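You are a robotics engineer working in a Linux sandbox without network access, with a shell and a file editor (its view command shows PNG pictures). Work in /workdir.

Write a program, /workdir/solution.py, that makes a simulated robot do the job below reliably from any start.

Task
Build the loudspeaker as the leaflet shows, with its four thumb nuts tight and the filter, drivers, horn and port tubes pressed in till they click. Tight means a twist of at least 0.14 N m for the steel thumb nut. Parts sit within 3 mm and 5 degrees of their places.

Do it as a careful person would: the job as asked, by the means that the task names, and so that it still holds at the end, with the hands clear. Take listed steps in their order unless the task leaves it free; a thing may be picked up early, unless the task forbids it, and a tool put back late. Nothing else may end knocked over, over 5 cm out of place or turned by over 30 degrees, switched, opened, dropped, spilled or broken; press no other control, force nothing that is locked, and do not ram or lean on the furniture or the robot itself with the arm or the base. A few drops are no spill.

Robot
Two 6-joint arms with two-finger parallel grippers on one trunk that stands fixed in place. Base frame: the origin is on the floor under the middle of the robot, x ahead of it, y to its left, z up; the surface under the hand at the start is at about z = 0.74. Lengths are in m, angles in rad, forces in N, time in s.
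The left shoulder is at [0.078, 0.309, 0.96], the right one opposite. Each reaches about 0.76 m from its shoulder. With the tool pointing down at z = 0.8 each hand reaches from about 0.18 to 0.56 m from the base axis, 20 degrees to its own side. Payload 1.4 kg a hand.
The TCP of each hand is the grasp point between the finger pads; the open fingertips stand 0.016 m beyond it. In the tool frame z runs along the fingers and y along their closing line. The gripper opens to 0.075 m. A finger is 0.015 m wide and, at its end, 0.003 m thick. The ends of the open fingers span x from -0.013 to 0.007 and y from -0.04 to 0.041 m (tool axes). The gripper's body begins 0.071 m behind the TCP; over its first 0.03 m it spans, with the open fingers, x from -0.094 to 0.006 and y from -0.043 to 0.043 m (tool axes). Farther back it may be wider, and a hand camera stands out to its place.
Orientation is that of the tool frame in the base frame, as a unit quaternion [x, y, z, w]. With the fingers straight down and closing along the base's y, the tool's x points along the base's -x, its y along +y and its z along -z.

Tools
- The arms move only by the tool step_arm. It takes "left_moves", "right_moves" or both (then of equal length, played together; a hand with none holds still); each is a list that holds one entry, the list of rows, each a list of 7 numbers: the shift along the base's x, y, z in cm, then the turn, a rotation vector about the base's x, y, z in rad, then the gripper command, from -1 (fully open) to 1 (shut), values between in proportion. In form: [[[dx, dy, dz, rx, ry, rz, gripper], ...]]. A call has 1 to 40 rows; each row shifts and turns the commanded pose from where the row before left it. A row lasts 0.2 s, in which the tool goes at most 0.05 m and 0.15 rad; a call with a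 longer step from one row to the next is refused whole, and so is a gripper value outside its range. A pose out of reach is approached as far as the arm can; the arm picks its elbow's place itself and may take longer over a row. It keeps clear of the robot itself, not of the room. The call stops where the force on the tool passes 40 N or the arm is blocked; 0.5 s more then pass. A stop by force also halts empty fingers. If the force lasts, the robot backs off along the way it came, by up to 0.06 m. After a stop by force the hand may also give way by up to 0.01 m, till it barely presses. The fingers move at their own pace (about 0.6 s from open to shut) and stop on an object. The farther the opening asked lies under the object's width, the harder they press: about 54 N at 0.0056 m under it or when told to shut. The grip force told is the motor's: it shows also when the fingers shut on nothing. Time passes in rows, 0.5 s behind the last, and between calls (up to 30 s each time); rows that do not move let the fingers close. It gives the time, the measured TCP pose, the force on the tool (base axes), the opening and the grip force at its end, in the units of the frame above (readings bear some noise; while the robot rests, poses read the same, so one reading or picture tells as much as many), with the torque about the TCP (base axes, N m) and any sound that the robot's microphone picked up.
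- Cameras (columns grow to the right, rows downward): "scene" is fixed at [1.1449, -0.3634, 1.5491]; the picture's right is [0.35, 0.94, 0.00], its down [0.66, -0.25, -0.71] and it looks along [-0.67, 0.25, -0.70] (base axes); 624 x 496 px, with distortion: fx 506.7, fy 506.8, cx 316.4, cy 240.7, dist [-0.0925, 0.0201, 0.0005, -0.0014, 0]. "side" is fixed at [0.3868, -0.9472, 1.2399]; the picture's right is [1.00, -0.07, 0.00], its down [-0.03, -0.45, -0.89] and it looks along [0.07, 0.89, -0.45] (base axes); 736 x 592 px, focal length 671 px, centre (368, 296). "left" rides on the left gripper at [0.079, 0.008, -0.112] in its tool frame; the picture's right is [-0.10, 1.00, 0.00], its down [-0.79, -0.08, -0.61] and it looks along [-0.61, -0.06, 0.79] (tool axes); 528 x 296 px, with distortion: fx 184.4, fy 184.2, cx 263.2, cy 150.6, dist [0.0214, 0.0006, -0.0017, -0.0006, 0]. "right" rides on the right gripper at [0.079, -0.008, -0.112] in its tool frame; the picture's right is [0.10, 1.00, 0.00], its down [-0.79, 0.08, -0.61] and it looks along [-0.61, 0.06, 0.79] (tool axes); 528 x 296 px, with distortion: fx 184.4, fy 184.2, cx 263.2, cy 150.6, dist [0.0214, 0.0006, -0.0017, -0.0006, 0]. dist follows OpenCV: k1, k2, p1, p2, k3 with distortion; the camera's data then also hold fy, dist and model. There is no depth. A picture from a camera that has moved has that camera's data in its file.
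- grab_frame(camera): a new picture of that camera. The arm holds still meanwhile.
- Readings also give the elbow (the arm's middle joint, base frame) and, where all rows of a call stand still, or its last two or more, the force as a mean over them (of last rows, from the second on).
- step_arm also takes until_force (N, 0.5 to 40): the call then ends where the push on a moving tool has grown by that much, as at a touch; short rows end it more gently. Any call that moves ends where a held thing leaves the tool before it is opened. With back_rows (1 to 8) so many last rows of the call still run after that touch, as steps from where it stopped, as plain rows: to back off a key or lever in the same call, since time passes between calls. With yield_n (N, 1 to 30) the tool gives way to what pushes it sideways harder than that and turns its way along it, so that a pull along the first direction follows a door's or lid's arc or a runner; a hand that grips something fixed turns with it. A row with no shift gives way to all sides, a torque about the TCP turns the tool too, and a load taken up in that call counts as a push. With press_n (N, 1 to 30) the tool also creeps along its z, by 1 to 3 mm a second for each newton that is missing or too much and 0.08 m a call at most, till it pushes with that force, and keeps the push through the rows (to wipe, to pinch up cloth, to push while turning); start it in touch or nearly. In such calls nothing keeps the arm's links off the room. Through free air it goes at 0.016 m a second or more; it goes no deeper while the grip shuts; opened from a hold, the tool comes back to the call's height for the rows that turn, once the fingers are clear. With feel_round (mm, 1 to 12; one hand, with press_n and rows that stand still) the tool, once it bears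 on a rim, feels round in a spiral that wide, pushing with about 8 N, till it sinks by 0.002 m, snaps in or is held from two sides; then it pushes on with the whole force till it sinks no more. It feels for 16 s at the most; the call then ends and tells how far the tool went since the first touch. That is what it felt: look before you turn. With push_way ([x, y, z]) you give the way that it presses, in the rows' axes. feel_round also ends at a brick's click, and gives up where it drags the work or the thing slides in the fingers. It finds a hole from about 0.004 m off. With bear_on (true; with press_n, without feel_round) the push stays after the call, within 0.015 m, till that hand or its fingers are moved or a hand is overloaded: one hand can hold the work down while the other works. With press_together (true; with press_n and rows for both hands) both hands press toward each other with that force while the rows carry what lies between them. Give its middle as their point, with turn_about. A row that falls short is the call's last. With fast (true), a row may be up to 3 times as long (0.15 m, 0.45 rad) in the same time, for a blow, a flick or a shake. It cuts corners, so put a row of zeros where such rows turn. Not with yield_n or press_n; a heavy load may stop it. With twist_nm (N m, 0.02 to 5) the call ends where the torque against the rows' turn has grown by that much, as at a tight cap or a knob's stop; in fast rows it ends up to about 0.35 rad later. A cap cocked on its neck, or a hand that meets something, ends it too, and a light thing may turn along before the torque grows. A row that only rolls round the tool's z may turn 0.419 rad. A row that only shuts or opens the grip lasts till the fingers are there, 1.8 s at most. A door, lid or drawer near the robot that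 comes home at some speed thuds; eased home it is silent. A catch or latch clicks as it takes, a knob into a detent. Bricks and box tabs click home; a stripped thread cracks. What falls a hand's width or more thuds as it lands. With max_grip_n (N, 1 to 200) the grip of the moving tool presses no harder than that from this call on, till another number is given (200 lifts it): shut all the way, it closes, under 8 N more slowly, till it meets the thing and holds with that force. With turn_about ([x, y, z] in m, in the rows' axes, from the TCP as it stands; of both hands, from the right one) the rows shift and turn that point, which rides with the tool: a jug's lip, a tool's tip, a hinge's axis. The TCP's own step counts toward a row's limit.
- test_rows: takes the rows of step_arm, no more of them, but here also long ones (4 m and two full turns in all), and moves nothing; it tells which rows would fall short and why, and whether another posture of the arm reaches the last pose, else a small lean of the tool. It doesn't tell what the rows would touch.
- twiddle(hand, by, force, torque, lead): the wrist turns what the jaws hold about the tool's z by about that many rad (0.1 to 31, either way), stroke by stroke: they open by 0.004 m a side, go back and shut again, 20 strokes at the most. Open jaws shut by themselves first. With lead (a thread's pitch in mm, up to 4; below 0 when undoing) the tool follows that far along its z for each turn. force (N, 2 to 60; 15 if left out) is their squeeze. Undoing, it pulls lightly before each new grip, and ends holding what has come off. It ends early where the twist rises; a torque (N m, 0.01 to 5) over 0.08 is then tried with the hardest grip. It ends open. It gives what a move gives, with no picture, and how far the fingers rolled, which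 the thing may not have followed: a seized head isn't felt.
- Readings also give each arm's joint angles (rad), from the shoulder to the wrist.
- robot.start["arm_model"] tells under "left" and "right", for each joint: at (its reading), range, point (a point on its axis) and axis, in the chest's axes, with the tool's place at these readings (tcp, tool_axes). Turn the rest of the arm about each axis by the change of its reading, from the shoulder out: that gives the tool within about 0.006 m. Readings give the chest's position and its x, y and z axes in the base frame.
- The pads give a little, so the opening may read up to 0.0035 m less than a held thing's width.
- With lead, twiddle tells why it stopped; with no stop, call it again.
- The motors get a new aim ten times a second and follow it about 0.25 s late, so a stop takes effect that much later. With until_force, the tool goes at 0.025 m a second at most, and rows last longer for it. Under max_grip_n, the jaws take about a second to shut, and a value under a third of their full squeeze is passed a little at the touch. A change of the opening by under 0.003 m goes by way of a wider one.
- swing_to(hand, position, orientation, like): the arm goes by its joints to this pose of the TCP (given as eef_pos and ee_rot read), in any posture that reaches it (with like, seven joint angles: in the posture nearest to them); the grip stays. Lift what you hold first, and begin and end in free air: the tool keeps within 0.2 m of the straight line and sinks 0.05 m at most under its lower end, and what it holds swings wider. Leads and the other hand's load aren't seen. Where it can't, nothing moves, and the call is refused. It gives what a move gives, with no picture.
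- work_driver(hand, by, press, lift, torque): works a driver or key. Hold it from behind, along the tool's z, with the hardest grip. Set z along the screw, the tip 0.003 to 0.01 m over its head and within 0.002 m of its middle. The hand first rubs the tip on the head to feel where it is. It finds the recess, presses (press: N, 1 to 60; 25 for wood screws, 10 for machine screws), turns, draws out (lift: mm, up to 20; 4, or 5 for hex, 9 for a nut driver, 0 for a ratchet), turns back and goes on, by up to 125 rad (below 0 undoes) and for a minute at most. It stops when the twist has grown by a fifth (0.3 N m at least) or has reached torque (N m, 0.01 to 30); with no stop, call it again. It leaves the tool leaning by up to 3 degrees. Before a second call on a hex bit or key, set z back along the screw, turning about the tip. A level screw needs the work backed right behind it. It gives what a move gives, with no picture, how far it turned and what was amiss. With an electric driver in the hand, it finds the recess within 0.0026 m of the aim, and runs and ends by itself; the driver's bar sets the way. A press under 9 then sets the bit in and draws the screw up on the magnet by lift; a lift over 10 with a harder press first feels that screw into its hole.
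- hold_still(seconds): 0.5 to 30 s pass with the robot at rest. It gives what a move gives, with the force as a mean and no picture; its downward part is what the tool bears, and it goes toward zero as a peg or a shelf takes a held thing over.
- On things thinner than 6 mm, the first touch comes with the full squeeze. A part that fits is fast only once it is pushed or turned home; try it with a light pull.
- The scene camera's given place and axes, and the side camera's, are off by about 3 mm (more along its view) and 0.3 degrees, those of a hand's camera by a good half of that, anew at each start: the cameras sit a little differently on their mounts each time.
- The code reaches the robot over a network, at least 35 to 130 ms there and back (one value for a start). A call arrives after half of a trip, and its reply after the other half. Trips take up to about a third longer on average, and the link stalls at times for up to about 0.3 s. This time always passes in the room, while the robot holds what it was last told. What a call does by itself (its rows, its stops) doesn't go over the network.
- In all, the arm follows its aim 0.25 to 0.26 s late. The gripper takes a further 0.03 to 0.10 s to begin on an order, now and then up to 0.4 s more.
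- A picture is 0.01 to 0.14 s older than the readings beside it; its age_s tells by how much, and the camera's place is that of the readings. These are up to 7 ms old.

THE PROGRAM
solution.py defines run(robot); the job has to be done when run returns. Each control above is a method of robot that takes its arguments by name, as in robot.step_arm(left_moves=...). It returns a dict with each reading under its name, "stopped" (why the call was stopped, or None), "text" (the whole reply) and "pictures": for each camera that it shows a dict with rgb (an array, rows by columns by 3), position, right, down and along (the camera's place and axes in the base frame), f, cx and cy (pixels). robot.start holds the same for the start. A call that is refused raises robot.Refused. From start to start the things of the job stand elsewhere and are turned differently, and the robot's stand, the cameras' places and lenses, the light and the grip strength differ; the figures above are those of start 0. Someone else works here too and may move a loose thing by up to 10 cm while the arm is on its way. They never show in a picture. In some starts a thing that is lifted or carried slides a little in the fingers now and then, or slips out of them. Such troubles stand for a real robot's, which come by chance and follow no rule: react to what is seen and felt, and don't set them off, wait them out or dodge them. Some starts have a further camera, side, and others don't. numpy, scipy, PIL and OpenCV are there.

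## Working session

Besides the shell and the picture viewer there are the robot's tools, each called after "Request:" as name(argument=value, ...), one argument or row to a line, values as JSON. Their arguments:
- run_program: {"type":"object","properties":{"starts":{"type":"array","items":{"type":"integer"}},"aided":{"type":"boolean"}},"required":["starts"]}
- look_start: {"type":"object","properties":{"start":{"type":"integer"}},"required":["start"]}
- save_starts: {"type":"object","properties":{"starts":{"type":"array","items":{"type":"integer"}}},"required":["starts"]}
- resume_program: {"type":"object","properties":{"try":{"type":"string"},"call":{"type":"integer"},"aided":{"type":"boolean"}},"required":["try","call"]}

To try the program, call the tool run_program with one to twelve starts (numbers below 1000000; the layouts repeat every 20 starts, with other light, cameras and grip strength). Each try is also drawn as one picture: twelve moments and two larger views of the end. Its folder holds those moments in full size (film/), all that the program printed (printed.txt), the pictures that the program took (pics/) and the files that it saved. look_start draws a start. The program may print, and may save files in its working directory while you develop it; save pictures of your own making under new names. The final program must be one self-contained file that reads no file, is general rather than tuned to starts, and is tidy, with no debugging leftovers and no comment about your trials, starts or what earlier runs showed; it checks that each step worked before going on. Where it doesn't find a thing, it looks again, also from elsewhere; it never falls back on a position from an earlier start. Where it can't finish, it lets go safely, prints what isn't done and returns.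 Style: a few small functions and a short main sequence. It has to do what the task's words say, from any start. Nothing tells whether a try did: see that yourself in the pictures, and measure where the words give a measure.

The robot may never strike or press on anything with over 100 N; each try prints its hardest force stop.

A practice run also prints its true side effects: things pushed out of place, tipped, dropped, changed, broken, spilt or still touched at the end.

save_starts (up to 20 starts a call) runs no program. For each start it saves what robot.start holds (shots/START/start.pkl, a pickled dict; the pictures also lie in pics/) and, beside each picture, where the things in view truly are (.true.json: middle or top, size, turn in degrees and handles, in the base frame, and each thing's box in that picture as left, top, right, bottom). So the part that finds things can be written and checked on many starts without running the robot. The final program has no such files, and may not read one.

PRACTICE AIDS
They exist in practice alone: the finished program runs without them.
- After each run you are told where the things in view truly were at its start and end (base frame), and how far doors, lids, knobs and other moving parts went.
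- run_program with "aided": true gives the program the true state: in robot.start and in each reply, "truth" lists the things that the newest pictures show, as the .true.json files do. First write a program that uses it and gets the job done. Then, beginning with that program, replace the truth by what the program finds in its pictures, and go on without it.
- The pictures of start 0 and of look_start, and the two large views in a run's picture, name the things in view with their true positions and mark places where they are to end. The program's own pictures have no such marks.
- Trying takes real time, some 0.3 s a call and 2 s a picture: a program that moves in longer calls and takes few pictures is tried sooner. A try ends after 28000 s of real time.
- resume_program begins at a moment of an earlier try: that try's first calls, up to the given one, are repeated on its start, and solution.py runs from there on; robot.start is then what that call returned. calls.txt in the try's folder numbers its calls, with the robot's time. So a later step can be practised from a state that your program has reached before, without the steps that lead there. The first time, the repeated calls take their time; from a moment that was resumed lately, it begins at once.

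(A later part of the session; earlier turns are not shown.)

```bash
cd /workdir; cat src/a_geometry.py src/b_shapes.py
```

```text
"""Builds the loudspeaker of the leaflet.

The hand cameras match the edges of known shapes. Each picture refines both the places of the parts
and a model of the arm's own errors. Parts are set in by sight and touch, and each step is checked.
"""
from dataclasses import dataclass

import cv2
import numpy as np
from scipy.linalg import block_diag
from scipy.spatial.transform import Rotation

MM, DEG = 0.001, np.pi / 180
CORNERS = [(1, 1), (-1, 1), (-1, -1), (1, -1)]


class Trouble(Exception):
    """A step did not work."""


# ---------------------------------------------------------------- poses (4 x 4) and twists (shift, turn)

def turn(vector):
    return cv2.Rodrigues(np.array(vector, float))[0]


def frame(position=(0, 0, 0), rotation=np.eye(3)):
    pose = np.eye(4)
    pose[:3, :3], pose[:3, 3] = rotation, position
    return pose


def flat(x, y, z, yaw=0.0):
    return frame((x, y, z), turn((0, 0, yaw)))


def inverse(pose):
    return frame(-pose[:3, :3].T @ pose[:3, 3], pose[:3, :3].T)


def apply(pose, points):
    return np.asarray(points) @ pose[:3, :3].T + pose[:3, 3]


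def nudged(pose, twist):
    return frame(pose[:3, 3] + twist[:3], turn(twist[3:]) @ pose[:3, :3])


def raised(pose, height):
    return frame((0, 0, height)) @ pose


def twist_to(pose, goal):
    return np.r_[goal[:3, 3] - pose[:3, 3], Rotation.from_matrix(goal[:3, :3] @ pose[:3, :3].T).as_rotvec()]


def yaw_of(pose):
    return np.arctan2(pose[1, 0], pose[0, 0])


def size(vector):
    return float(np.linalg.norm(vector))


def spread(across, up, tilt, yaw):
    """Standard deviations of a twist, from mm and degrees."""
    return np.array([across * MM, across * MM, up * MM, tilt * DEG, tilt * DEG, yaw * DEG])
# ---------------------------------------------------------------- shapes

EDGE, DARK_LINE = 0, 1


class Shape:
    """Edges to look for and solids that hide them; given in mm from the middle of the foot, kept in m."""

    def __init__(self, step=3.0):
        self.step, self.marks = step, np.zeros((0, 8))
        self.boxes, self.drums, self.limbs, self.fitted = [], [], [], []

    def add(self, points, tangents, kind, weight):
        n = len(points)
        self.marks = np.vstack([self.marks, np.c_[points * MM, tangents * self.step * MM, [kind] * n, [weight] * n]])

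    def line(self, a, b, kind=EDGE, weight=1.0):
        a, b = np.array(a, float), np.array(b, float)
        n = max(int(size(b - a) / self.step + 0.37) - 1, 1)
        self.add(a + np.outer(np.arange(1, n + 1) / (n + 1), b - a), np.tile((b - a) / size(b - a), (n, 1)), kind, weight)

    def path(self, corners, **how):
        for a, b in zip(corners, corners[1:]):
            self.line(a, b, **how)

    def rect(self, x, y, z, at=(0, 0), **how):
        self.path([(at[0] + i * x, at[1] + j * y, z) for i, j in CORNERS + CORNERS[:1]], **how)

    def uprights(self, x, y, z0, z1, **how):
        for i, j in CORNERS:
            self.line((i * x, j * y, z0), (i * x, j * y, z1), **how)

    def ring(self, centre, radius, n, axes=(0, 1), weight=1.0):
        angle = np.arange(n)[:, None] * 2 * np.pi / n
        u, v = np.eye(3)[list(axes)]
        self.add(centre + radius * (np.cos(angle) * u + np.sin(angle) * v), np.cos(angle) * v - np.sin(angle) * u, EDGE, weight)

    def box(self, a, b):
        self.boxes.append(((np.minimum(a, b) + 0.3) * MM, (np.maximum(a, b) - 0.3) * MM))

    def drum(self, radius, z0, z1, at=(0, 0), limbs=0, weight=1.0):
        self.drums.append(np.array([*at, radius - 0.3, z0 + 0.3, z1 - 0.3]) * MM)
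        self.limbs += [[at[0] * MM, at[1] * MM, z * MM, radius * MM, weight] for z in np.linspace(z0, z1, limbs + 2)[1:-1]]

    def outline(self, eye):
        """The marks as seen from eye, with the sides of the drums and the parts fitted to this one."""
        marks = [self.marks]
        if self.limbs:
            limbs = np.array(self.limbs * 2)
            to_eye = eye[:2] - limbs[:, :2]
            half = np.arccos(np.minimum(limbs[:, 3] / np.linalg.norm(to_eye, axis=1), 1))
            angle = np.arctan2(to_eye[:, 1], to_eye[:, 0]) + half * np.repeat([1, -1], len(self.limbs))
            xy = limbs[:, :2] + limbs[:, 3:4] * np.c_[np.cos(angle), np.sin(angle)]
            marks.append(np.c_[xy, limbs[:, 2], [[0, 0, self.step * MM, EDGE]] * len(xy), limbs[:, 4]])
        for shape, pose in self.fitted:
            own = shape.outline(apply(inverse(pose), eye))
            marks.append(np.c_[apply(pose, own[:, :3]), own[:, 3:6] @ pose[:3, :3].T, own[:, 6:]])
        return np.vstack(marks)

    def hides(self, pose, eye, points):
        eye, points = apply(inverse(pose), eye), apply(inverse(pose), points)
        way = points - eye + 1e-12
        hidden = np.zeros(len(points), bool)
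        for low, high in self.boxes:
            a, b = (low - eye) / way, (high - eye) / way
            hidden |= np.minimum(a, b).max(1).clip(0) < np.minimum(np.maximum(a, b).min(1), 1)
        for x, y, radius, z0, z1 in self.drums:
            off, level = eye[:2] - (x, y), (way[:, :2] ** 2).sum(1)
            middle = -(way[:, :2] @ off) / level
            half = np.sqrt(np.maximum(middle ** 2 - (off @ off - radius ** 2) / level, 0))
            a, b = (z0 - eye[2]) / way[:, 2], (z1 - eye[2]) / way[:, 2]
            hidden |= np.maximum(middle - half, np.minimum(a, b)).clip(0) < np.minimum(middle + half, np.maximum(a, b)).clip(None, 1)
        for shape, place in self.fitted:
            hidden |= shape.hides(place, eye, points)
        return hidden

    def distance(self, pose, points):
        """How far each point is from the solids; below zero inside."""
        points = apply(inverse(pose), points)
        outside = [np.maximum(low - points, points - high) for low, high in self.boxes]
        outside += [np.c_[np.hypot(points[:, 0] - x, points[:, 1] - y) - radius, np.maximum(z0 - points[:, 2], points[:, 2] - z1)]
                    for x, y, radius, z0, z1 in self.drums]
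        return np.min([np.ones(len(points))] + [np.linalg.norm(d.clip(0), axis=1) + d.max(1).clip(None, 0) for d in outside]
                      + [shape.distance(place, points) for shape, place in self.fitted], axis=0)


def cabinet_shape():
    s, top = Shape(4), 77.5
    s.rect(65, 200, top)
    s.rect(65, 200, 0, weight=0.3)
    s.uprights(65, 200, 0, top, weight=0.5)
    s.path([(-65, -65, 36.2), (-65, 65, 36.2), (-65, 65, 52.7), (-65, -65, 52.7), (-65, -65, 36.2)])
    s.rect(52.4, 187.4, 12.2, weight=0.3)
    s.rect(31.5, 19.85, 14.1, kind=DARK_LINE, weight=2)
    s.box((-65, -200, 0), (65, 200, 12.2))
    for k in (1, -1):
        s.line((k * 52.4, -171.8, top), (k * 52.4, 171.8, top))
        s.line((-36.7, k * 187.4, top), (36.7, k * 187.4, top))
        s.box((k * 52.4, -200, 0), (k * 65, 200, top))
        s.box((-65, k * 187.4, 0), (65, k * 200, top))
    for i, j in CORNERS:
        post = [(i * 52.4, j * 171.8), (i * 36.7, j * 171.8), (i * 36.7, j * 187.4)]
        s.path([(*xy, top) for xy in post])
        for xy in post:
            s.line((*xy, 12.2), (*xy, top), weight=0.5)
        s.box((*post[0], 0), (*post[2], top))
        s.drum(2.55, top, 95, (i * 46.2, j * 181), limbs=4, weight=0.5)
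        for y in (24.2, 29.1, 34.8, 39.7):
            s.line((i * 46, j * y, 12.2), (i * 46, j * y, 58), weight=0.3)
    return s


def baffle_shape():
    s = Shape(4)
    s.rect(65, 200, 9)
    s.rect(65, 200, 0)
    s.box((-65, -200, 0), (65, 200, 9))
    s.rect(20.2, 20.2, 9, at=(16, 0))
    for i, j in CORNERS:
        s.ring((i * 46, j * 181, 9), 3.3, 8)
    for j in (1, -1):
        s.ring((16, j * 63, 9), 22.7, 32)
        s.ring((16, j * 125, 9), 22.7, 32)
        s.ring((-36, j * 94, 9), 12.1, 20)
    return s


def tray_shape(x, y):
    s = Shape(5)
    s.rect(x, y, 8)
    return s


def block_shape(x, y, z, foot=1.0):
    s = Shape()
    s.rect(x, y, z)
    s.rect(x, y, 0, weight=foot)
    s.uprights(x, y, 0, z, weight=foot)
    s.box((-x, -y, 0), (x, y, z))
    return s


def brace_shape():
    s = block_shape(3, 52.5, 63.4)
    for i, j in CORNERS:
        s.ring((3 * i, 25 * j, 31.3), 11, 20, axes=(1, 2))
    return s


def nut_shape():
    s = Shape()
    s.ring((0, 0, 12.55), 10.75, 24)
    s.ring((0, 0, 12.55), 2.7, 8)
    s.ring((0, 0, 0), 10.75, 24, weight=0.5)
    s.drum(10.75, 0, 12.55, limbs=3)
    return s


def driver_shape():
    s = Shape()
    s.ring((0, 0, 44.25), 26.95, 48)
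    s.ring((0, 0, 44.25), 22.1, 48)
    s.ring((0, 0, 35.85), 26.95, 48)
    s.ring((0, 0, 0), 18.3, 32, weight=0.5)
    s.drum(26.95, 35.85, 44.25, limbs=2)
    s.drum(18.3, 0, 15, limbs=4)
    s.drum(19, 15, 35.85)
    return s


def horn_shape():
    s = Shape()
    s.rect(25, 25, 44)
    s.rect(25, 25, 35.6)
    s.uprights(25, 25, 35.6, 44)
    s.box((-25, -25, 35.6), (25, 25, 44))
    s.drum(15, 0, 35.6)
    return s


def port_shape():
    s = Shape()
    s.ring((0, 0, 43.25), 16.1, 32)
    s.ring((0, 0, 43.25), 11.5, 24, weight=0.3)
    s.ring((0, 0, 35.4), 16.1, 32)
    s.ring((0, 0, 0), 11.55, 24)
    s.drum(16.1, 35.4, 43.25, limbs=2)
    s.drum(11.55, 0, 35.4, limbs=10)
    return s


SHAPES = {'cabinet': cabinet_shape(), 'baffle': baffle_shape(), 'filter': block_shape(29.8, 17.9, 25.1),
          'brace': brace_shape(), 'pad': block_shape(25.4, 50.2, 15.7, foot=0.3), 'nut': nut_shape(),
          'driver': driver_shape(), 'horn': horn_shape(), 'port': port_shape(),
          'right tray': tray_shape(145.5, 92.6), 'left tray': tray_shape(136, 90.8)}

# The two fingers as their camera sees them: x, y outward from the pad, z in the tool's frame, in mm.
FINGERS = {-1: [(-45.4, 2.3, -30.1), (-7.5, 0.3, 13.2), (4, 1.2, 17.3), (7, 2.4, 11.8), (8, 6.6, -15.6), (7.2, 22.7, -51.9), (5.1, 24.3, -68.6)],
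           1: [(-44.6, 1.4, -30.8), (-7.1, -0.2, 13.9), (3.4, 0.8, 17.2), (6.6, 1.5, 12.8), (7.7, 5.5, -15), (7.9, 22.7, -56.3), (4.7, 25.7, -61.5)]}



def hand_balls(opening):
    """Balls that fill the hand and the room that it needs around it: x, y, z and radius in the tool's frame, in m."""
    def chain(*balls):
        return np.vstack([np.linspace(a, b, int(size(np.subtract(a, b)) / 7) + 2) for a, b in zip(balls, balls[1:])])

    finger = chain((-93, 22, -54, 3), (-70, 16, -45, 3), (-45, 10, -30, 2), (-7.5, 3, 13, 0), (4.5, 3, 16, 0), (7, 3, 11, 0),
                   (7, 6, -15, 1), (7, 22, -52, 2), (7, 23, -70, 3), (-93, 22, -70, 3)) + (0, opening / 2 / MM, 0, 0)
    body = chain((0, 37, -77, 8), (0, -37, -77, 8), (-88, -37, -77, 8), (-88, 37, -77, 8))
    camera = np.vstack([chain((0, 0, -125, 16), (70, 0, -125, 16)), [(87, -8, -122, 22), (87, 8, -122, 22)]])
    return np.vstack([finger, finger * (1, -1, 1, 1), body, camera]) * MM
```

```bash
cd /workdir; cat src/c_vision.py src/d_arm.py
```

```text
# ---------------------------------------------------------------- matching shapes to pictures

class View:
    """A picture with its lens and the camera's pose."""

    def __init__(self, picture):
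        self.image = picture['rgb'].astype(np.float32)
        self.focal = np.array([picture['f'], picture.get('fy', picture['f'])])
        self.centre = np.array([picture['cx'], picture['cy']]) - 0.4
        self.dist = np.array(picture.get('dist', np.zeros(5)), float)
        axes = np.array([picture['right'], picture['down'], picture['along']]).T
        self.pose = frame(picture['position'], Rotation.from_matrix(axes).as_matrix())
        self.clear = np.zeros(self.image.shape[:2], np.uint8)
        self.clear[3:-3, 3:-3] = 1

    def project(self, points, pose=None):
        local = apply(inverse(self.pose if pose is None else pose), points)
        x, y = ((local[..., i] / np.maximum(local[..., 2], 1e-3)).clip(-2, 2) for i in (0, 1))
        k1, k2, p1, p2, _ = self.dist
        r = x * x + y * y
        gain = 1 + k1 * r + k2 * r * r
        bent = [x * gain + 2 * p1 * x * y + p2 * (r + 2 * x * x), y * gain + p1 * (r + 2 * y * y) + 2 * p2 * x * y]
        return np.where(local[..., 2:] > 0.01, np.stack(bent, -1) * self.focal + self.centre, -9)

    def index(self, pixels):
        height, width = self.clear.shape
        return (pixels[..., 1] + 0.5).clip(0, height - 1).astype(int), (pixels[..., 0] + 0.5).clip(0, width - 1).astype(int)

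    def is_clear(self, pixels):
        return self.clear[self.index(pixels)] > 0

    def cover(self, pixels):
        corners = pixels.round().astype(np.int32)
        cv2.fillPoly(self.clear, [corners], 0)
        cv2.polylines(self.clear, [corners], True, 0, 4)

    def sample(self, pixels):
        return cv2.remap(self.image, pixels.astype(np.float32), None, cv2.INTER_CUBIC, borderMode=cv2.BORDER_REPLICATE)


class Thing:
    def __init__(self, name, pose, shape=None):
        self.name, self.pose, self.shape = name, pose, shape or SHAPES[name]

    def shift(self, twist):
        self.pose = nudged(self.pose, twist)


class Marks:
    """The marks of some things that a view can see; the others only hide."""

    def __init__(self, view, things, others=()):
        eye = view.pose[:3, 3]
        marks = [t.shape.outline(apply(inverse(t.pose), eye)) for t in things]
        owner = np.repeat(np.arange(len(things)), [len(m) for m in marks])
        points = np.vstack([apply(t.pose, m[:, :3]) for t, m in zip(things, marks)])
        tangents = np.vstack([m[:, 3:6] @ t.pose[:3, :3].T for t, m in zip(things, marks)])
        pixels = view.project(points)
        seen = np.flatnonzero(view.is_clear(pixels))
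        for thing in [*things, *others]:
            seen = seen[~thing.shape.hides(thing.pose, eye, points[seen])]
        marks = np.vstack(marks)[seen]
        self.owner, self.local, self.kind = owner[seen], marks[:, :3], marks[:, 6]
        self.points, self.pixels = points[seen], pixels[seen]
        along = view.project(self.points + tangents[seen]) - self.pixels
        length = np.linalg.norm(along, axis=1) + 1e-9
        self.along = along / length[:, None]
        self.normal = self.along[:, ::-1] * (1, -1)
        self.weight = marks[:, 7] * np.minimum(length / 3, 1)
        self.trust = np.zeros(len(seen))

    def search(self, view, reach):
        """The three strongest edges across each mark: their offsets in pixels and how clear they are."""
        steps = np.arange(-reach - 2.5, reach + 2.51, 0.5)
        across = self.pixels[:, None] + steps[:, None] * self.normal[:, None]
        colour = sum(view.sample(across + k * self.along[:, None]) for k in (-1, 0, 1)) / 3
        grey = colour.mean(2)
        edge = np.linalg.norm(colour[:, 5:-3] - colour[:, 3:-5], axis=2)
        line = (np.minimum(grey[:, 8:], grey[:, :-8]) * 0.2 + (grey[:, 8:] + grey[:, :-8]) * 0.4 - grey[:, 4:-4]).clip(0)
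        strength = np.where(self.kind[:, None] == EDGE, edge, line) / (grey[:, 4:-4] + 40)
        left, mid, right = strength[:, :-2], strength[:, 1:-1], strength[:, 2:]
        peak = mid * ((mid > left) & (mid >= right) & view.is_clear(across[:, 5:-5]))
        offset = steps[5:-5] + (0.25 * (right - left) / np.maximum(2 * mid - left - right, 1e-6)).clip(-1, 1)
        best = np.argsort(-peak, axis=1)[:, :3]
        peak = np.take_along_axis(peak, best, 1)
        return np.take_along_axis(offset, best, 1), peak ** 2 / (peak ** 2 + 0.08 ** 2) * (peak / (peak[:, :1] + 1e-6)) ** 0.5

    def match(self, owner=None):
        """The share of the marks that lie on an edge, and how many there are."""
        weight = self.weight if owner is None else self.weight * (self.owner == owner)
        return float(weight @ self.trust / (weight.sum() + 1e-9)), float(weight.sum())


def fit(view, things, doubt, reaches=(6, 2.5), others=(), prior=None):
    """Moves the camera and the things till their marks lie on the picture's edges.

    doubt is the covariance of their twists about the prior poses. The marks come back with the new one."""
    bodies = [view, *things]
    prior, stiff = prior or [b.pose for b in bodies], np.linalg.inv(doubt)
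    for reach in reaches:
        marks = Marks(view, things, others)
        marks.doubt = doubt
        if not len(marks.owner):
            break
        offsets, clarity = marks.search(view, reach)
        rows = np.arange(len(marks.owner))[:, None]
        for sigma in np.geomspace(reach * 0.6, max(reach * 0.15, 0.45), 6):
            poses = np.array([t.pose for t in things])[marks.owner]
            arms = np.einsum('nij,nj->ni', poses[:, :3, :3], marks.local)
            points = arms + poses[:, :3, 3]
            errors = offsets - ((view.project(points) - marks.pixels) * marks.normal).sum(1)[:, None]
            odds = clarity * np.exp(-0.5 * (errors / sigma) ** 2)
            marks.trust = odds.sum(1) / (odds.sum(1) + 0.1)
            error = (odds * errors).sum(1) / (odds.sum(1) + 1e-9)
            local = apply(inverse(view.pose), points)
            n = marks.normal * view.focal / local[:, 2:]
            pull = np.c_[n, -(n * local[:, :2]).sum(1) / local[:, 2]] @ view.pose[:3, :3].T
            slope = np.zeros((len(points), len(stiff)))
            slope[:, :6] = -np.c_[pull, np.cross(points - view.pose[:3, 3], pull)]
            slope[rows, 6 + 6 * marks.owner[:, None] + np.arange(6)] = np.c_[pull, np.cross(arms, pull)]
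            weight = marks.trust * marks.weight / (sigma + 0.4) ** 2
            info = slope.T * weight @ slope + stiff
            home = np.concatenate([twist_to(b.pose, p) for b, p in zip(bodies, prior)])
            step = np.linalg.solve(info, slope.T @ (weight * error) + stiff @ home)
            for body, twist in zip(bodies, step.reshape(-1, 6)):
                body.pose = nudged(body.pose, twist)
        marks.doubt = np.linalg.inv(info)
    marks.moved = np.concatenate([twist_to(p, b.pose) for b, p in zip(bodies, prior)])
    return marks


def edge_maps(view, blur):
    """For eight directions, how much each pixel looks like an edge that way."""
    image = cv2.GaussianBlur(view.image, (0, 0), 0.7)
    gx, gy = (cv2.Sobel(image, cv2.CV_32F, i, 1 - i) / 8 for i in (1, 0))
    level = (image.mean(2) + 40) ** 2
    xx, xy, yy = ((a * b).sum(2) / level for a, b in ((gx, gx), (gx, gy), (gy, gy)))
    angle, power = np.arctan2(2 * xy, xx - yy) / 2, xx + yy
    power = power / (power + 0.04 ** 2 + cv2.GaussianBlur(power, (0, 0), 2)) * view.clear
    maps = [cv2.GaussianBlur(power * np.cos(angle - np.float32(k * np.pi / 8)) ** 8, (0, 0), blur) for k in range(8)]
    return np.array([m - cv2.blur(m, (21, 21)) for m in maps]) * view.clear


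def edge_score(view, maps, pixels, normals, weights):
    way = (np.arctan2(normals[..., 1], normals[..., 0]) * 8 / np.pi).round().astype(int) % 8
    return (maps[(way, *view.index(pixels))] * weights).sum(-1)


def best_aim(view, things, span, pivot):
    """The camera's pose, turned about the pivot by up to span, at which the things' edges match best."""
    marks = Marks(view, things)
    pick = slice(None, None, len(marks.owner) // 300 + 1)

    def turned(w):
        return frame(pivot) @ frame(rotation=turn(view.pose[:3, :3] @ w)) @ frame(-pivot) @ view.pose

    flow = np.array([view.project(marks.points[pick], turned(w * 0.01)) - marks.pixels[pick] for w in np.eye(3)]) / 0.01
    fine, coarse = np.arange(-span, span, 0.008), np.arange(-span, span, 0.016)
    grid = np.stack(np.meshgrid(fine, fine, coarse), -1).reshape(-1, 3).astype(np.float32)
    pixels = marks.pixels[pick].astype(np.float32) + np.tensordot(grid, flow.astype(np.float32), 1)
    return turned(grid[edge_score(view, edge_maps(view, 1.5), pixels, marks.normal[pick], marks.weight[pick]).argmax()])


class Belief:
    """The joint covariance of the arms' errors and the things' poses; a Kalman filter."""

    def __init__(self):
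        self.cov, self.slots = np.zeros((0, 0)), {}

    def reset(self, member, deviations):
        if member not in self.slots:
            self.slots[member] = len(self.cov) + np.arange(len(deviations))
            self.cov = block_diag(self.cov, np.diag(deviations))
        self.fade(self.slots[member], 0, deviations)

    def fade(self, slots, keep, deviations):
        self.cov[slots] *= keep
        self.cov[:, slots] *= keep
        self.cov[slots, slots] += deviations ** 2

    def loosen(self, member, deviations):
        self.fade(self.slots[member], 1, deviations)

    def link(self, arm, camera_link, things):
        """How the twists of a camera and of some things follow from the whole state."""
        link = np.zeros((6 + 6 * len(things), len(self.cov)))
        link[:6, self.slots[arm]] = camera_link
        for i, thing in enumerate(things, 1):
            if thing in self.slots:
                link[6 * i + np.arange(6), self.slots[thing]] = 1
        return link

    def learn(self, link, doubt, marks):
        gain = np.linalg.solve(doubt, link @ self.cov).T
        self.cov = self.cov - gain @ (doubt - marks.doubt) @ gain.T
        self.cov = (self.cov + self.cov.T) / 2
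        step = gain @ marks.moved
        for member, slots in self.slots.items():
            member.shift(step[slots])
# ---------------------------------------------------------------- the arms

JOINTS = [0, 1, 3, 4, 5, 6]
LASH = np.array([1.5, 0.7, 0, 0.5, 1.5, 0.5]) * 0.001   # how far each link trails its motor
PLAY = np.array([3, 6.5, 2, 3.5, 4, 4]) * 0.001 + LASH  # how far it trails the command
WANDER = np.array([2, 2, 2, 3, 3, 3]) * 0.001         # backlash that changes from posture to posture
STIFFNESS = np.array([80, 80, 80, 10, 10, 10.0])      # N m per rad
ZERO, DRIFT, SAG, MOUNT, FOOT = slice(0, 6), slice(6, 12), slice(12, 16), slice(16, 22), slice(22, 28)
OPEN = 0.075
WRIST, LONGEST = (-0.044, 0, -0.24), 0.55            # the wrist in the tool's frame, and how far it can get from the foot
TIP = np.array([0.0045, 0, 0.0155])                  # between the lowest corners of the pads


def grip_pose(tip, yaw, lean, roll=0.0):
    """The tool's pose with its tip there, leaning toward the direction yaw and rolled to the right of it."""
    rotation = turn((0, 0, yaw)) @ turn((-roll, 0, 0)) @ turn((0, -lean, 0)) @ np.diag([-1.0, 1, -1])
    return frame(np.array(tip) - rotation @ TIP, rotation)


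class Arm:
    """One arm, moved by true poses: its readings are corrected by the errors that its camera has shown."""

    def __init__(self, robot, side, belief):
        self.robot, self.side, self.belief = robot, side, belief
        model, chest = robot.start['arm_model'][side], np.array(robot.start['chest position'])
        self.at, self.limits = np.array(model['at'])[JOINTS], np.array(model['range'])[JOINTS]
        self.pivots, axes = np.array(model['point'])[JOINTS] + chest, np.array(model['axis'])[JOINTS]
        self.axes = axes / np.linalg.norm(axes, axis=1, keepdims=True)
        self.rest = frame(chest + model['tcp'], Rotation.from_matrix(np.array(model['tool_axes']).T).as_matrix())
        self.errors = np.zeros(28)
        self.errors[SAG] = 0.03, 0.01, 0.043, 0.082
        belief.reset(self, np.r_[0.02, 0.02, 0.02, 0.03, 0.04, 0.05, WANDER, [0.015] * 4, spread(2, 2, 0.25, 0.25), spread(5, 3, 0.8, 0.1)])
        self.joints, self.slack, self.strain, self.opening, self.held = self.at, np.zeros(6), np.zeros(6), OPEN, None
        self.hold, self.grasped, self.usual_match = np.eye(4), np.eye(4), 0.72
        self.read(robot.start)
        self.aim = self.joints
        self.mount = inverse(self.chain(self.joints)[0]) @ View(robot.start['pictures'][side]).pose

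    def shift(self, step):
        self.errors += step

    def chain(self, joints):
        """The tool's pose and the joints' pivots and axes."""
        pose, pivots, axes = np.eye(4), [], []
        for pivot, axis, angle in zip(self.pivots, self.axes, joints - self.at):
            pivots.append(apply(pose, pivot))
            axes.append(pose[:3, :3] @ axis)
            rotation = turn(axis * angle)
            pose = pose @ frame(pivot - rotation @ pivot, rotation)
        return pose @ self.rest, np.array(pivots), np.array(axes)

    def jacobian(self, joints, point=(0, 0, 0)):
        pose, pivots, axes = self.chain(joints)
        return pose, np.vstack([np.cross(axes, apply(pose, point) - pivots).T, axes.T])

    def leverage(self, joints):
        """The lever that the hand's weight has on the joints that sag."""
        return -self.jacobian(joints, (-0.04, 0, -0.13))[1][2, 1:5]

    def bend(self, joints):
        return self.errors[ZERO] + self.errors[DRIFT] + np.r_[0, self.errors[SAG] * self.leverage(joints), 0]

    @property
    def foot(self):
        return nudged(frame(self.pivots[0]), self.errors[FOOT]) @ frame(-self.pivots[0])

    def pose_at(self, joints):
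        return self.foot @ self.chain(joints + self.bend(joints))[0]

    @property
    def pose(self):
        return self.pose_at(self.joints)

    @property
    def camera(self):
        """The camera's pose in the tool's frame."""
        return nudged(self.mount, self.errors[MOUNT])

    def approach(self, pose, seed=None):
        """The joint readings that bring the tool nearest to this true pose, and whether they reach it."""
        goal = inverse(self.foot) @ pose
        joints = np.array([self.bearing(pose[:3, 3]), 0.8, 1, 1, 1.57, 0]) if seed is None else seed + self.bend(seed)
        for _ in range(25):
            now, jacobian = self.jacobian(joints)
            error = twist_to(now, goal)
            if np.abs(error).max() < 5e-5:
                break
            step = np.linalg.solve(jacobian.T @ jacobian + 1e-5 * np.eye(6), jacobian.T @ error)
            joints = joints + step * min(1, 0.4 / np.abs(step).max())
            joints[2] = max(joints[2], 0.15)
        return joints - self.bend(joints), np.abs(error).max() < 5e-5

    def solve(self, pose, seed=None):
        """The joint readings at which the tool truly has this pose, or None."""
        if size(apply(pose, WRIST) - self.pivots[0] - (0, 0, 0.04)) > LONGEST:
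            return None
        joints, reached = self.approach(pose, seed)
        return joints if reached and self.margin(joints) > 0 else None

    def margin(self, joints):
        """How far the joints are from their stops, and the elbow from being straight."""
        return min((joints - self.limits[:, 0]).min() - 0.03, (self.limits[:, 1] - joints).min() - 0.03, (joints[2] - 0.3) / 3)

    def ease(self, poses):
        """The least margin over some poses; below zero if one is out of reach."""
        least, joints = np.inf, None
        for pose in poses:
            joints = self.solve(pose, joints)
            if joints is None:
                return -1
            least = min(least, self.margin(joints))
        return least

    def bearing(self, point):
        way = np.asarray(point)[:2] - self.pivots[0, :2]
        return np.arctan2(way[1], way[0])

    def read(self, reply):
        def reading(name):
            return np.array(reply[f'{self.side}_{name}'])

        joints = reading('joint angles')[JOINTS]
        pose, jacobian = self.jacobian(joints)
        told = frame(reading('eef_pos'), Rotation.from_quat(reading('ee_rot')).as_matrix())
        weight = np.repeat([1 / 0.0004 ** 2, 1 / 0.0013 ** 2], 3)
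        joints = joints + np.linalg.solve(jacobian.T * weight @ jacobian + np.eye(6) / 0.0008 ** 2, jacobian.T * weight @ twist_to(pose, told))
        joints = joints - LASH * self.slack / PLAY
        keep = np.exp(-size(joints - self.joints) / 0.5 - 0.03)
        self.errors[DRIFT] *= keep
        self.belief.fade(self.belief.slots[self][DRIFT], keep, WANDER * np.sqrt(1 - keep ** 2))
        self.joints, self.width, self.force, self.moment = joints, float(reading('gripper_width')), reading('contact_force'), reading('moment')

    def strain_for(self, joints, point, force, torque=(0, 0, 0)):
        """How far beyond its joints the arm is to be commanded to push so at a point of the tool's frame."""
        return self.jacobian(joints + self.bend(joints), point)[1].T @ np.r_[force, torque] / STIFFNESS

    def rows(self, path, strains):
        """Rows for step_arm that lead through these joint angles, allowing for the joints' friction."""
        rows, pose = [], self.chain(self.aim + self.slack + self.strain)[0]
        for joints, strain in zip(path, np.broadcast_to(strains, (len(path), 6))):
            self.slack = (self.slack + 4 * (joints + strain - self.aim - self.strain)).clip(-PLAY, PLAY)
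            self.aim, self.strain = joints, strain
            goal = self.chain(joints + self.slack + strain)[0]
            twist, pose = twist_to(pose, goal), goal
            n = int(max(size(twist[:3]) / 0.049, size(twist[3:]) / 0.148)) + 1
            rows += [[*(twist[:3] * 100 / n), *(twist[3:] / n), 1 - 2 * self.opening / OPEN]] * n
        return [[float(value) for value in row] for row in rows]

    def play(self, path, strains=0, free=True, **options):
        """Runs through joint angles. In free air, what the arm falls short by is made up for from then on."""
        rows = self.rows(path, strains)
        for start in range(0, len(rows), 40):
            reply = self.robot.step_arm(**{f'{self.side}_moves': [rows[start:start + 40]]}, **options)
            self.read(reply)
            if reply['stopped']:
                self.aim, self.slack, self.strain = self.joints, np.zeros(6), np.zeros(6)
                return reply
        if free:
            self.aim = self.aim + 0.7 * (self.joints - self.aim)
        return reply

    def line(self, goal, step=0.035, start=None):
        """Joint angles along the straight way to a pose."""
        joints = self.aim if start is None else start
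        begin, path = self.pose_at(joints), []
        twist = twist_to(begin, goal)
        n = int(max(size(twist[:3]) / step, size(twist[3:]) / (3.5 * step))) + 1
        for i in range(1, n + 1):
            joints = self.solve(nudged(begin, twist * i / n), joints)
            if joints is None:
                raise Trouble(f'the {self.side} arm cannot reach there')
            path.append(joints)
        return path

    def move(self, goal, step=0.035, **options):
        path = self.line(goal, step)
        return self.play(path + path[-1:], **options)

    def above(self, pose, height):
        """The pose raised to a height, and drawn in as far as the reach demands."""
        pose, bearing = raised(pose, max(height - pose[2, 3], 0)), self.bearing(pose[:3, 3])
        for inward in np.arange(0, 0.12, 0.004):
            nearer = frame((-inward * np.cos(bearing), -inward * np.sin(bearing), 0)) @ pose
            if self.ease([nearer]) > 0.005:
                return nearer
        raise Trouble(f'the {self.side} arm cannot reach there')

    def rise(self, height, step=0.03):
        """Joint angles along the way straight up to a height."""
        path, pose = [self.aim], self.pose_at(self.aim)
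        for level in np.linspace(pose[2, 3], height, int(np.ceil(max(height - pose[2, 3], 0) / step)) + 1)[1:]:
            path.append(self.solve(self.above(pose, level)))
        return path

    def travel(self, goal, height, step=0.04):
        """Goes up to a height, across by the joints, and down to a pose."""
        up = self.rise(height)
        down = [self.solve(self.above(goal, level)) for level in np.linspace(max(height, goal[2, 3]), goal[2, 3], 4)]
        twist = twist_to(self.pose_at(up[-1]), self.pose_at(down[0]))
        across = np.linspace(up[-1], down[0], int(max(size(twist[:3]) / step, size(twist[3:]) / (3.5 * step))) + 2)
        for joints in across[1:-1]:
            joints[1] -= max(height - self.pose_at(joints)[2, 3], 0) / 0.4
        return self.play([*up[1:], *across[1:], *down[1:], down[-1]])

    def settle(self, goal, tolerance=0.0015, tries=3):
        for _ in range(tries):
            if size(twist_to(self.pose, goal)[:3]) < tolerance:
                break
            self.play(self.line(goal))

    def push(self, poses, forces, point, **options):
        """Leads the tool through poses while a point of its frame pushes down with these forces."""
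        path = [self.aim]
        for pose in poses:
            path.append(self.approach(pose, path[-1])[0])
        strains = [self.strain_for(joints, point, (0, 0, -force)) for joints, force in zip(path[1:], np.broadcast_to(forces, len(poses)))]
        return self.play(path[1:], strains, free=False, **options)

    def grip(self, opening, squeeze=200):
        self.opening = opening
        return self.play([self.aim], free=False, max_grip_n=squeeze)

    def finger_outlines(self):
        mirror = 1 if self.side == 'right' else -1
        return [np.array([(x, mirror * k * (y + self.width / 2 / MM), z) for x, y, z in points]) for k, points in FINGERS.items()]

    def snap(self):
        """A picture from the hand's camera, with the hand itself masked."""
        view = View(self.robot.grab_frame(camera=self.side)['pictures'][self.side])
        view.pose = self.pose @ self.camera
        for outline in self.finger_outlines():
            inner = outline[0] * (0, 1, 0)
            view.cover(view.project(np.vstack([outline, inner + (7, 0, -70), inner + (-70, 0, -60)]) * MM, self.camera))
            view.cover(view.project(np.vstack([outline[2:], inner + (7, 0, -70), outline[1] * (0, 1, 1) + (7, 0, 0)]) * MM, self.camera))
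        view.clear[203:, 100:430] = 0
        return view

    def camera_link(self):
        """How the camera's twist follows from the arm's errors."""
        pose, jacobian = self.jacobian(self.joints + self.bend(self.joints), self.camera[:3, 3])
        foot = np.eye(6)
        foot[:3, 3:] = np.cross(np.eye(3), apply(pose, self.camera[:3, 3]) - self.pivots[0]).T
        return np.c_[jacobian, jacobian, jacobian[:, 1:5] * self.leverage(self.joints), np.kron(np.eye(2), pose[:3, :3]), foot]

    def find_fingers(self, view):
        """Learns from the fingers' edges how the camera sits on the hand."""
        shape, kept = Shape(2), (view.pose, view.clear)
        for outline in self.finger_outlines():
            shape.path(list(outline))
        view.pose, view.clear = self.camera, np.ones_like(view.clear)
        link = self.belief.link(self, np.eye(28)[MOUNT], [None])
        doubt = link @ self.belief.cov @ link.T + np.diag(np.r_[spread(0.1, 0.1, 0.01, 0.01), spread(0.6, 0.6, 0.15, 0.15)] ** 2)
        marks = fit(view, [Thing('fingers', np.eye(4), shape)], doubt, (7, 4, 2.5))
        if marks.match()[0] > 0.5:
            self.belief.learn(link, doubt, marks)
        view.pose, view.clear = self.pose @ self.camera, kept[1]
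```

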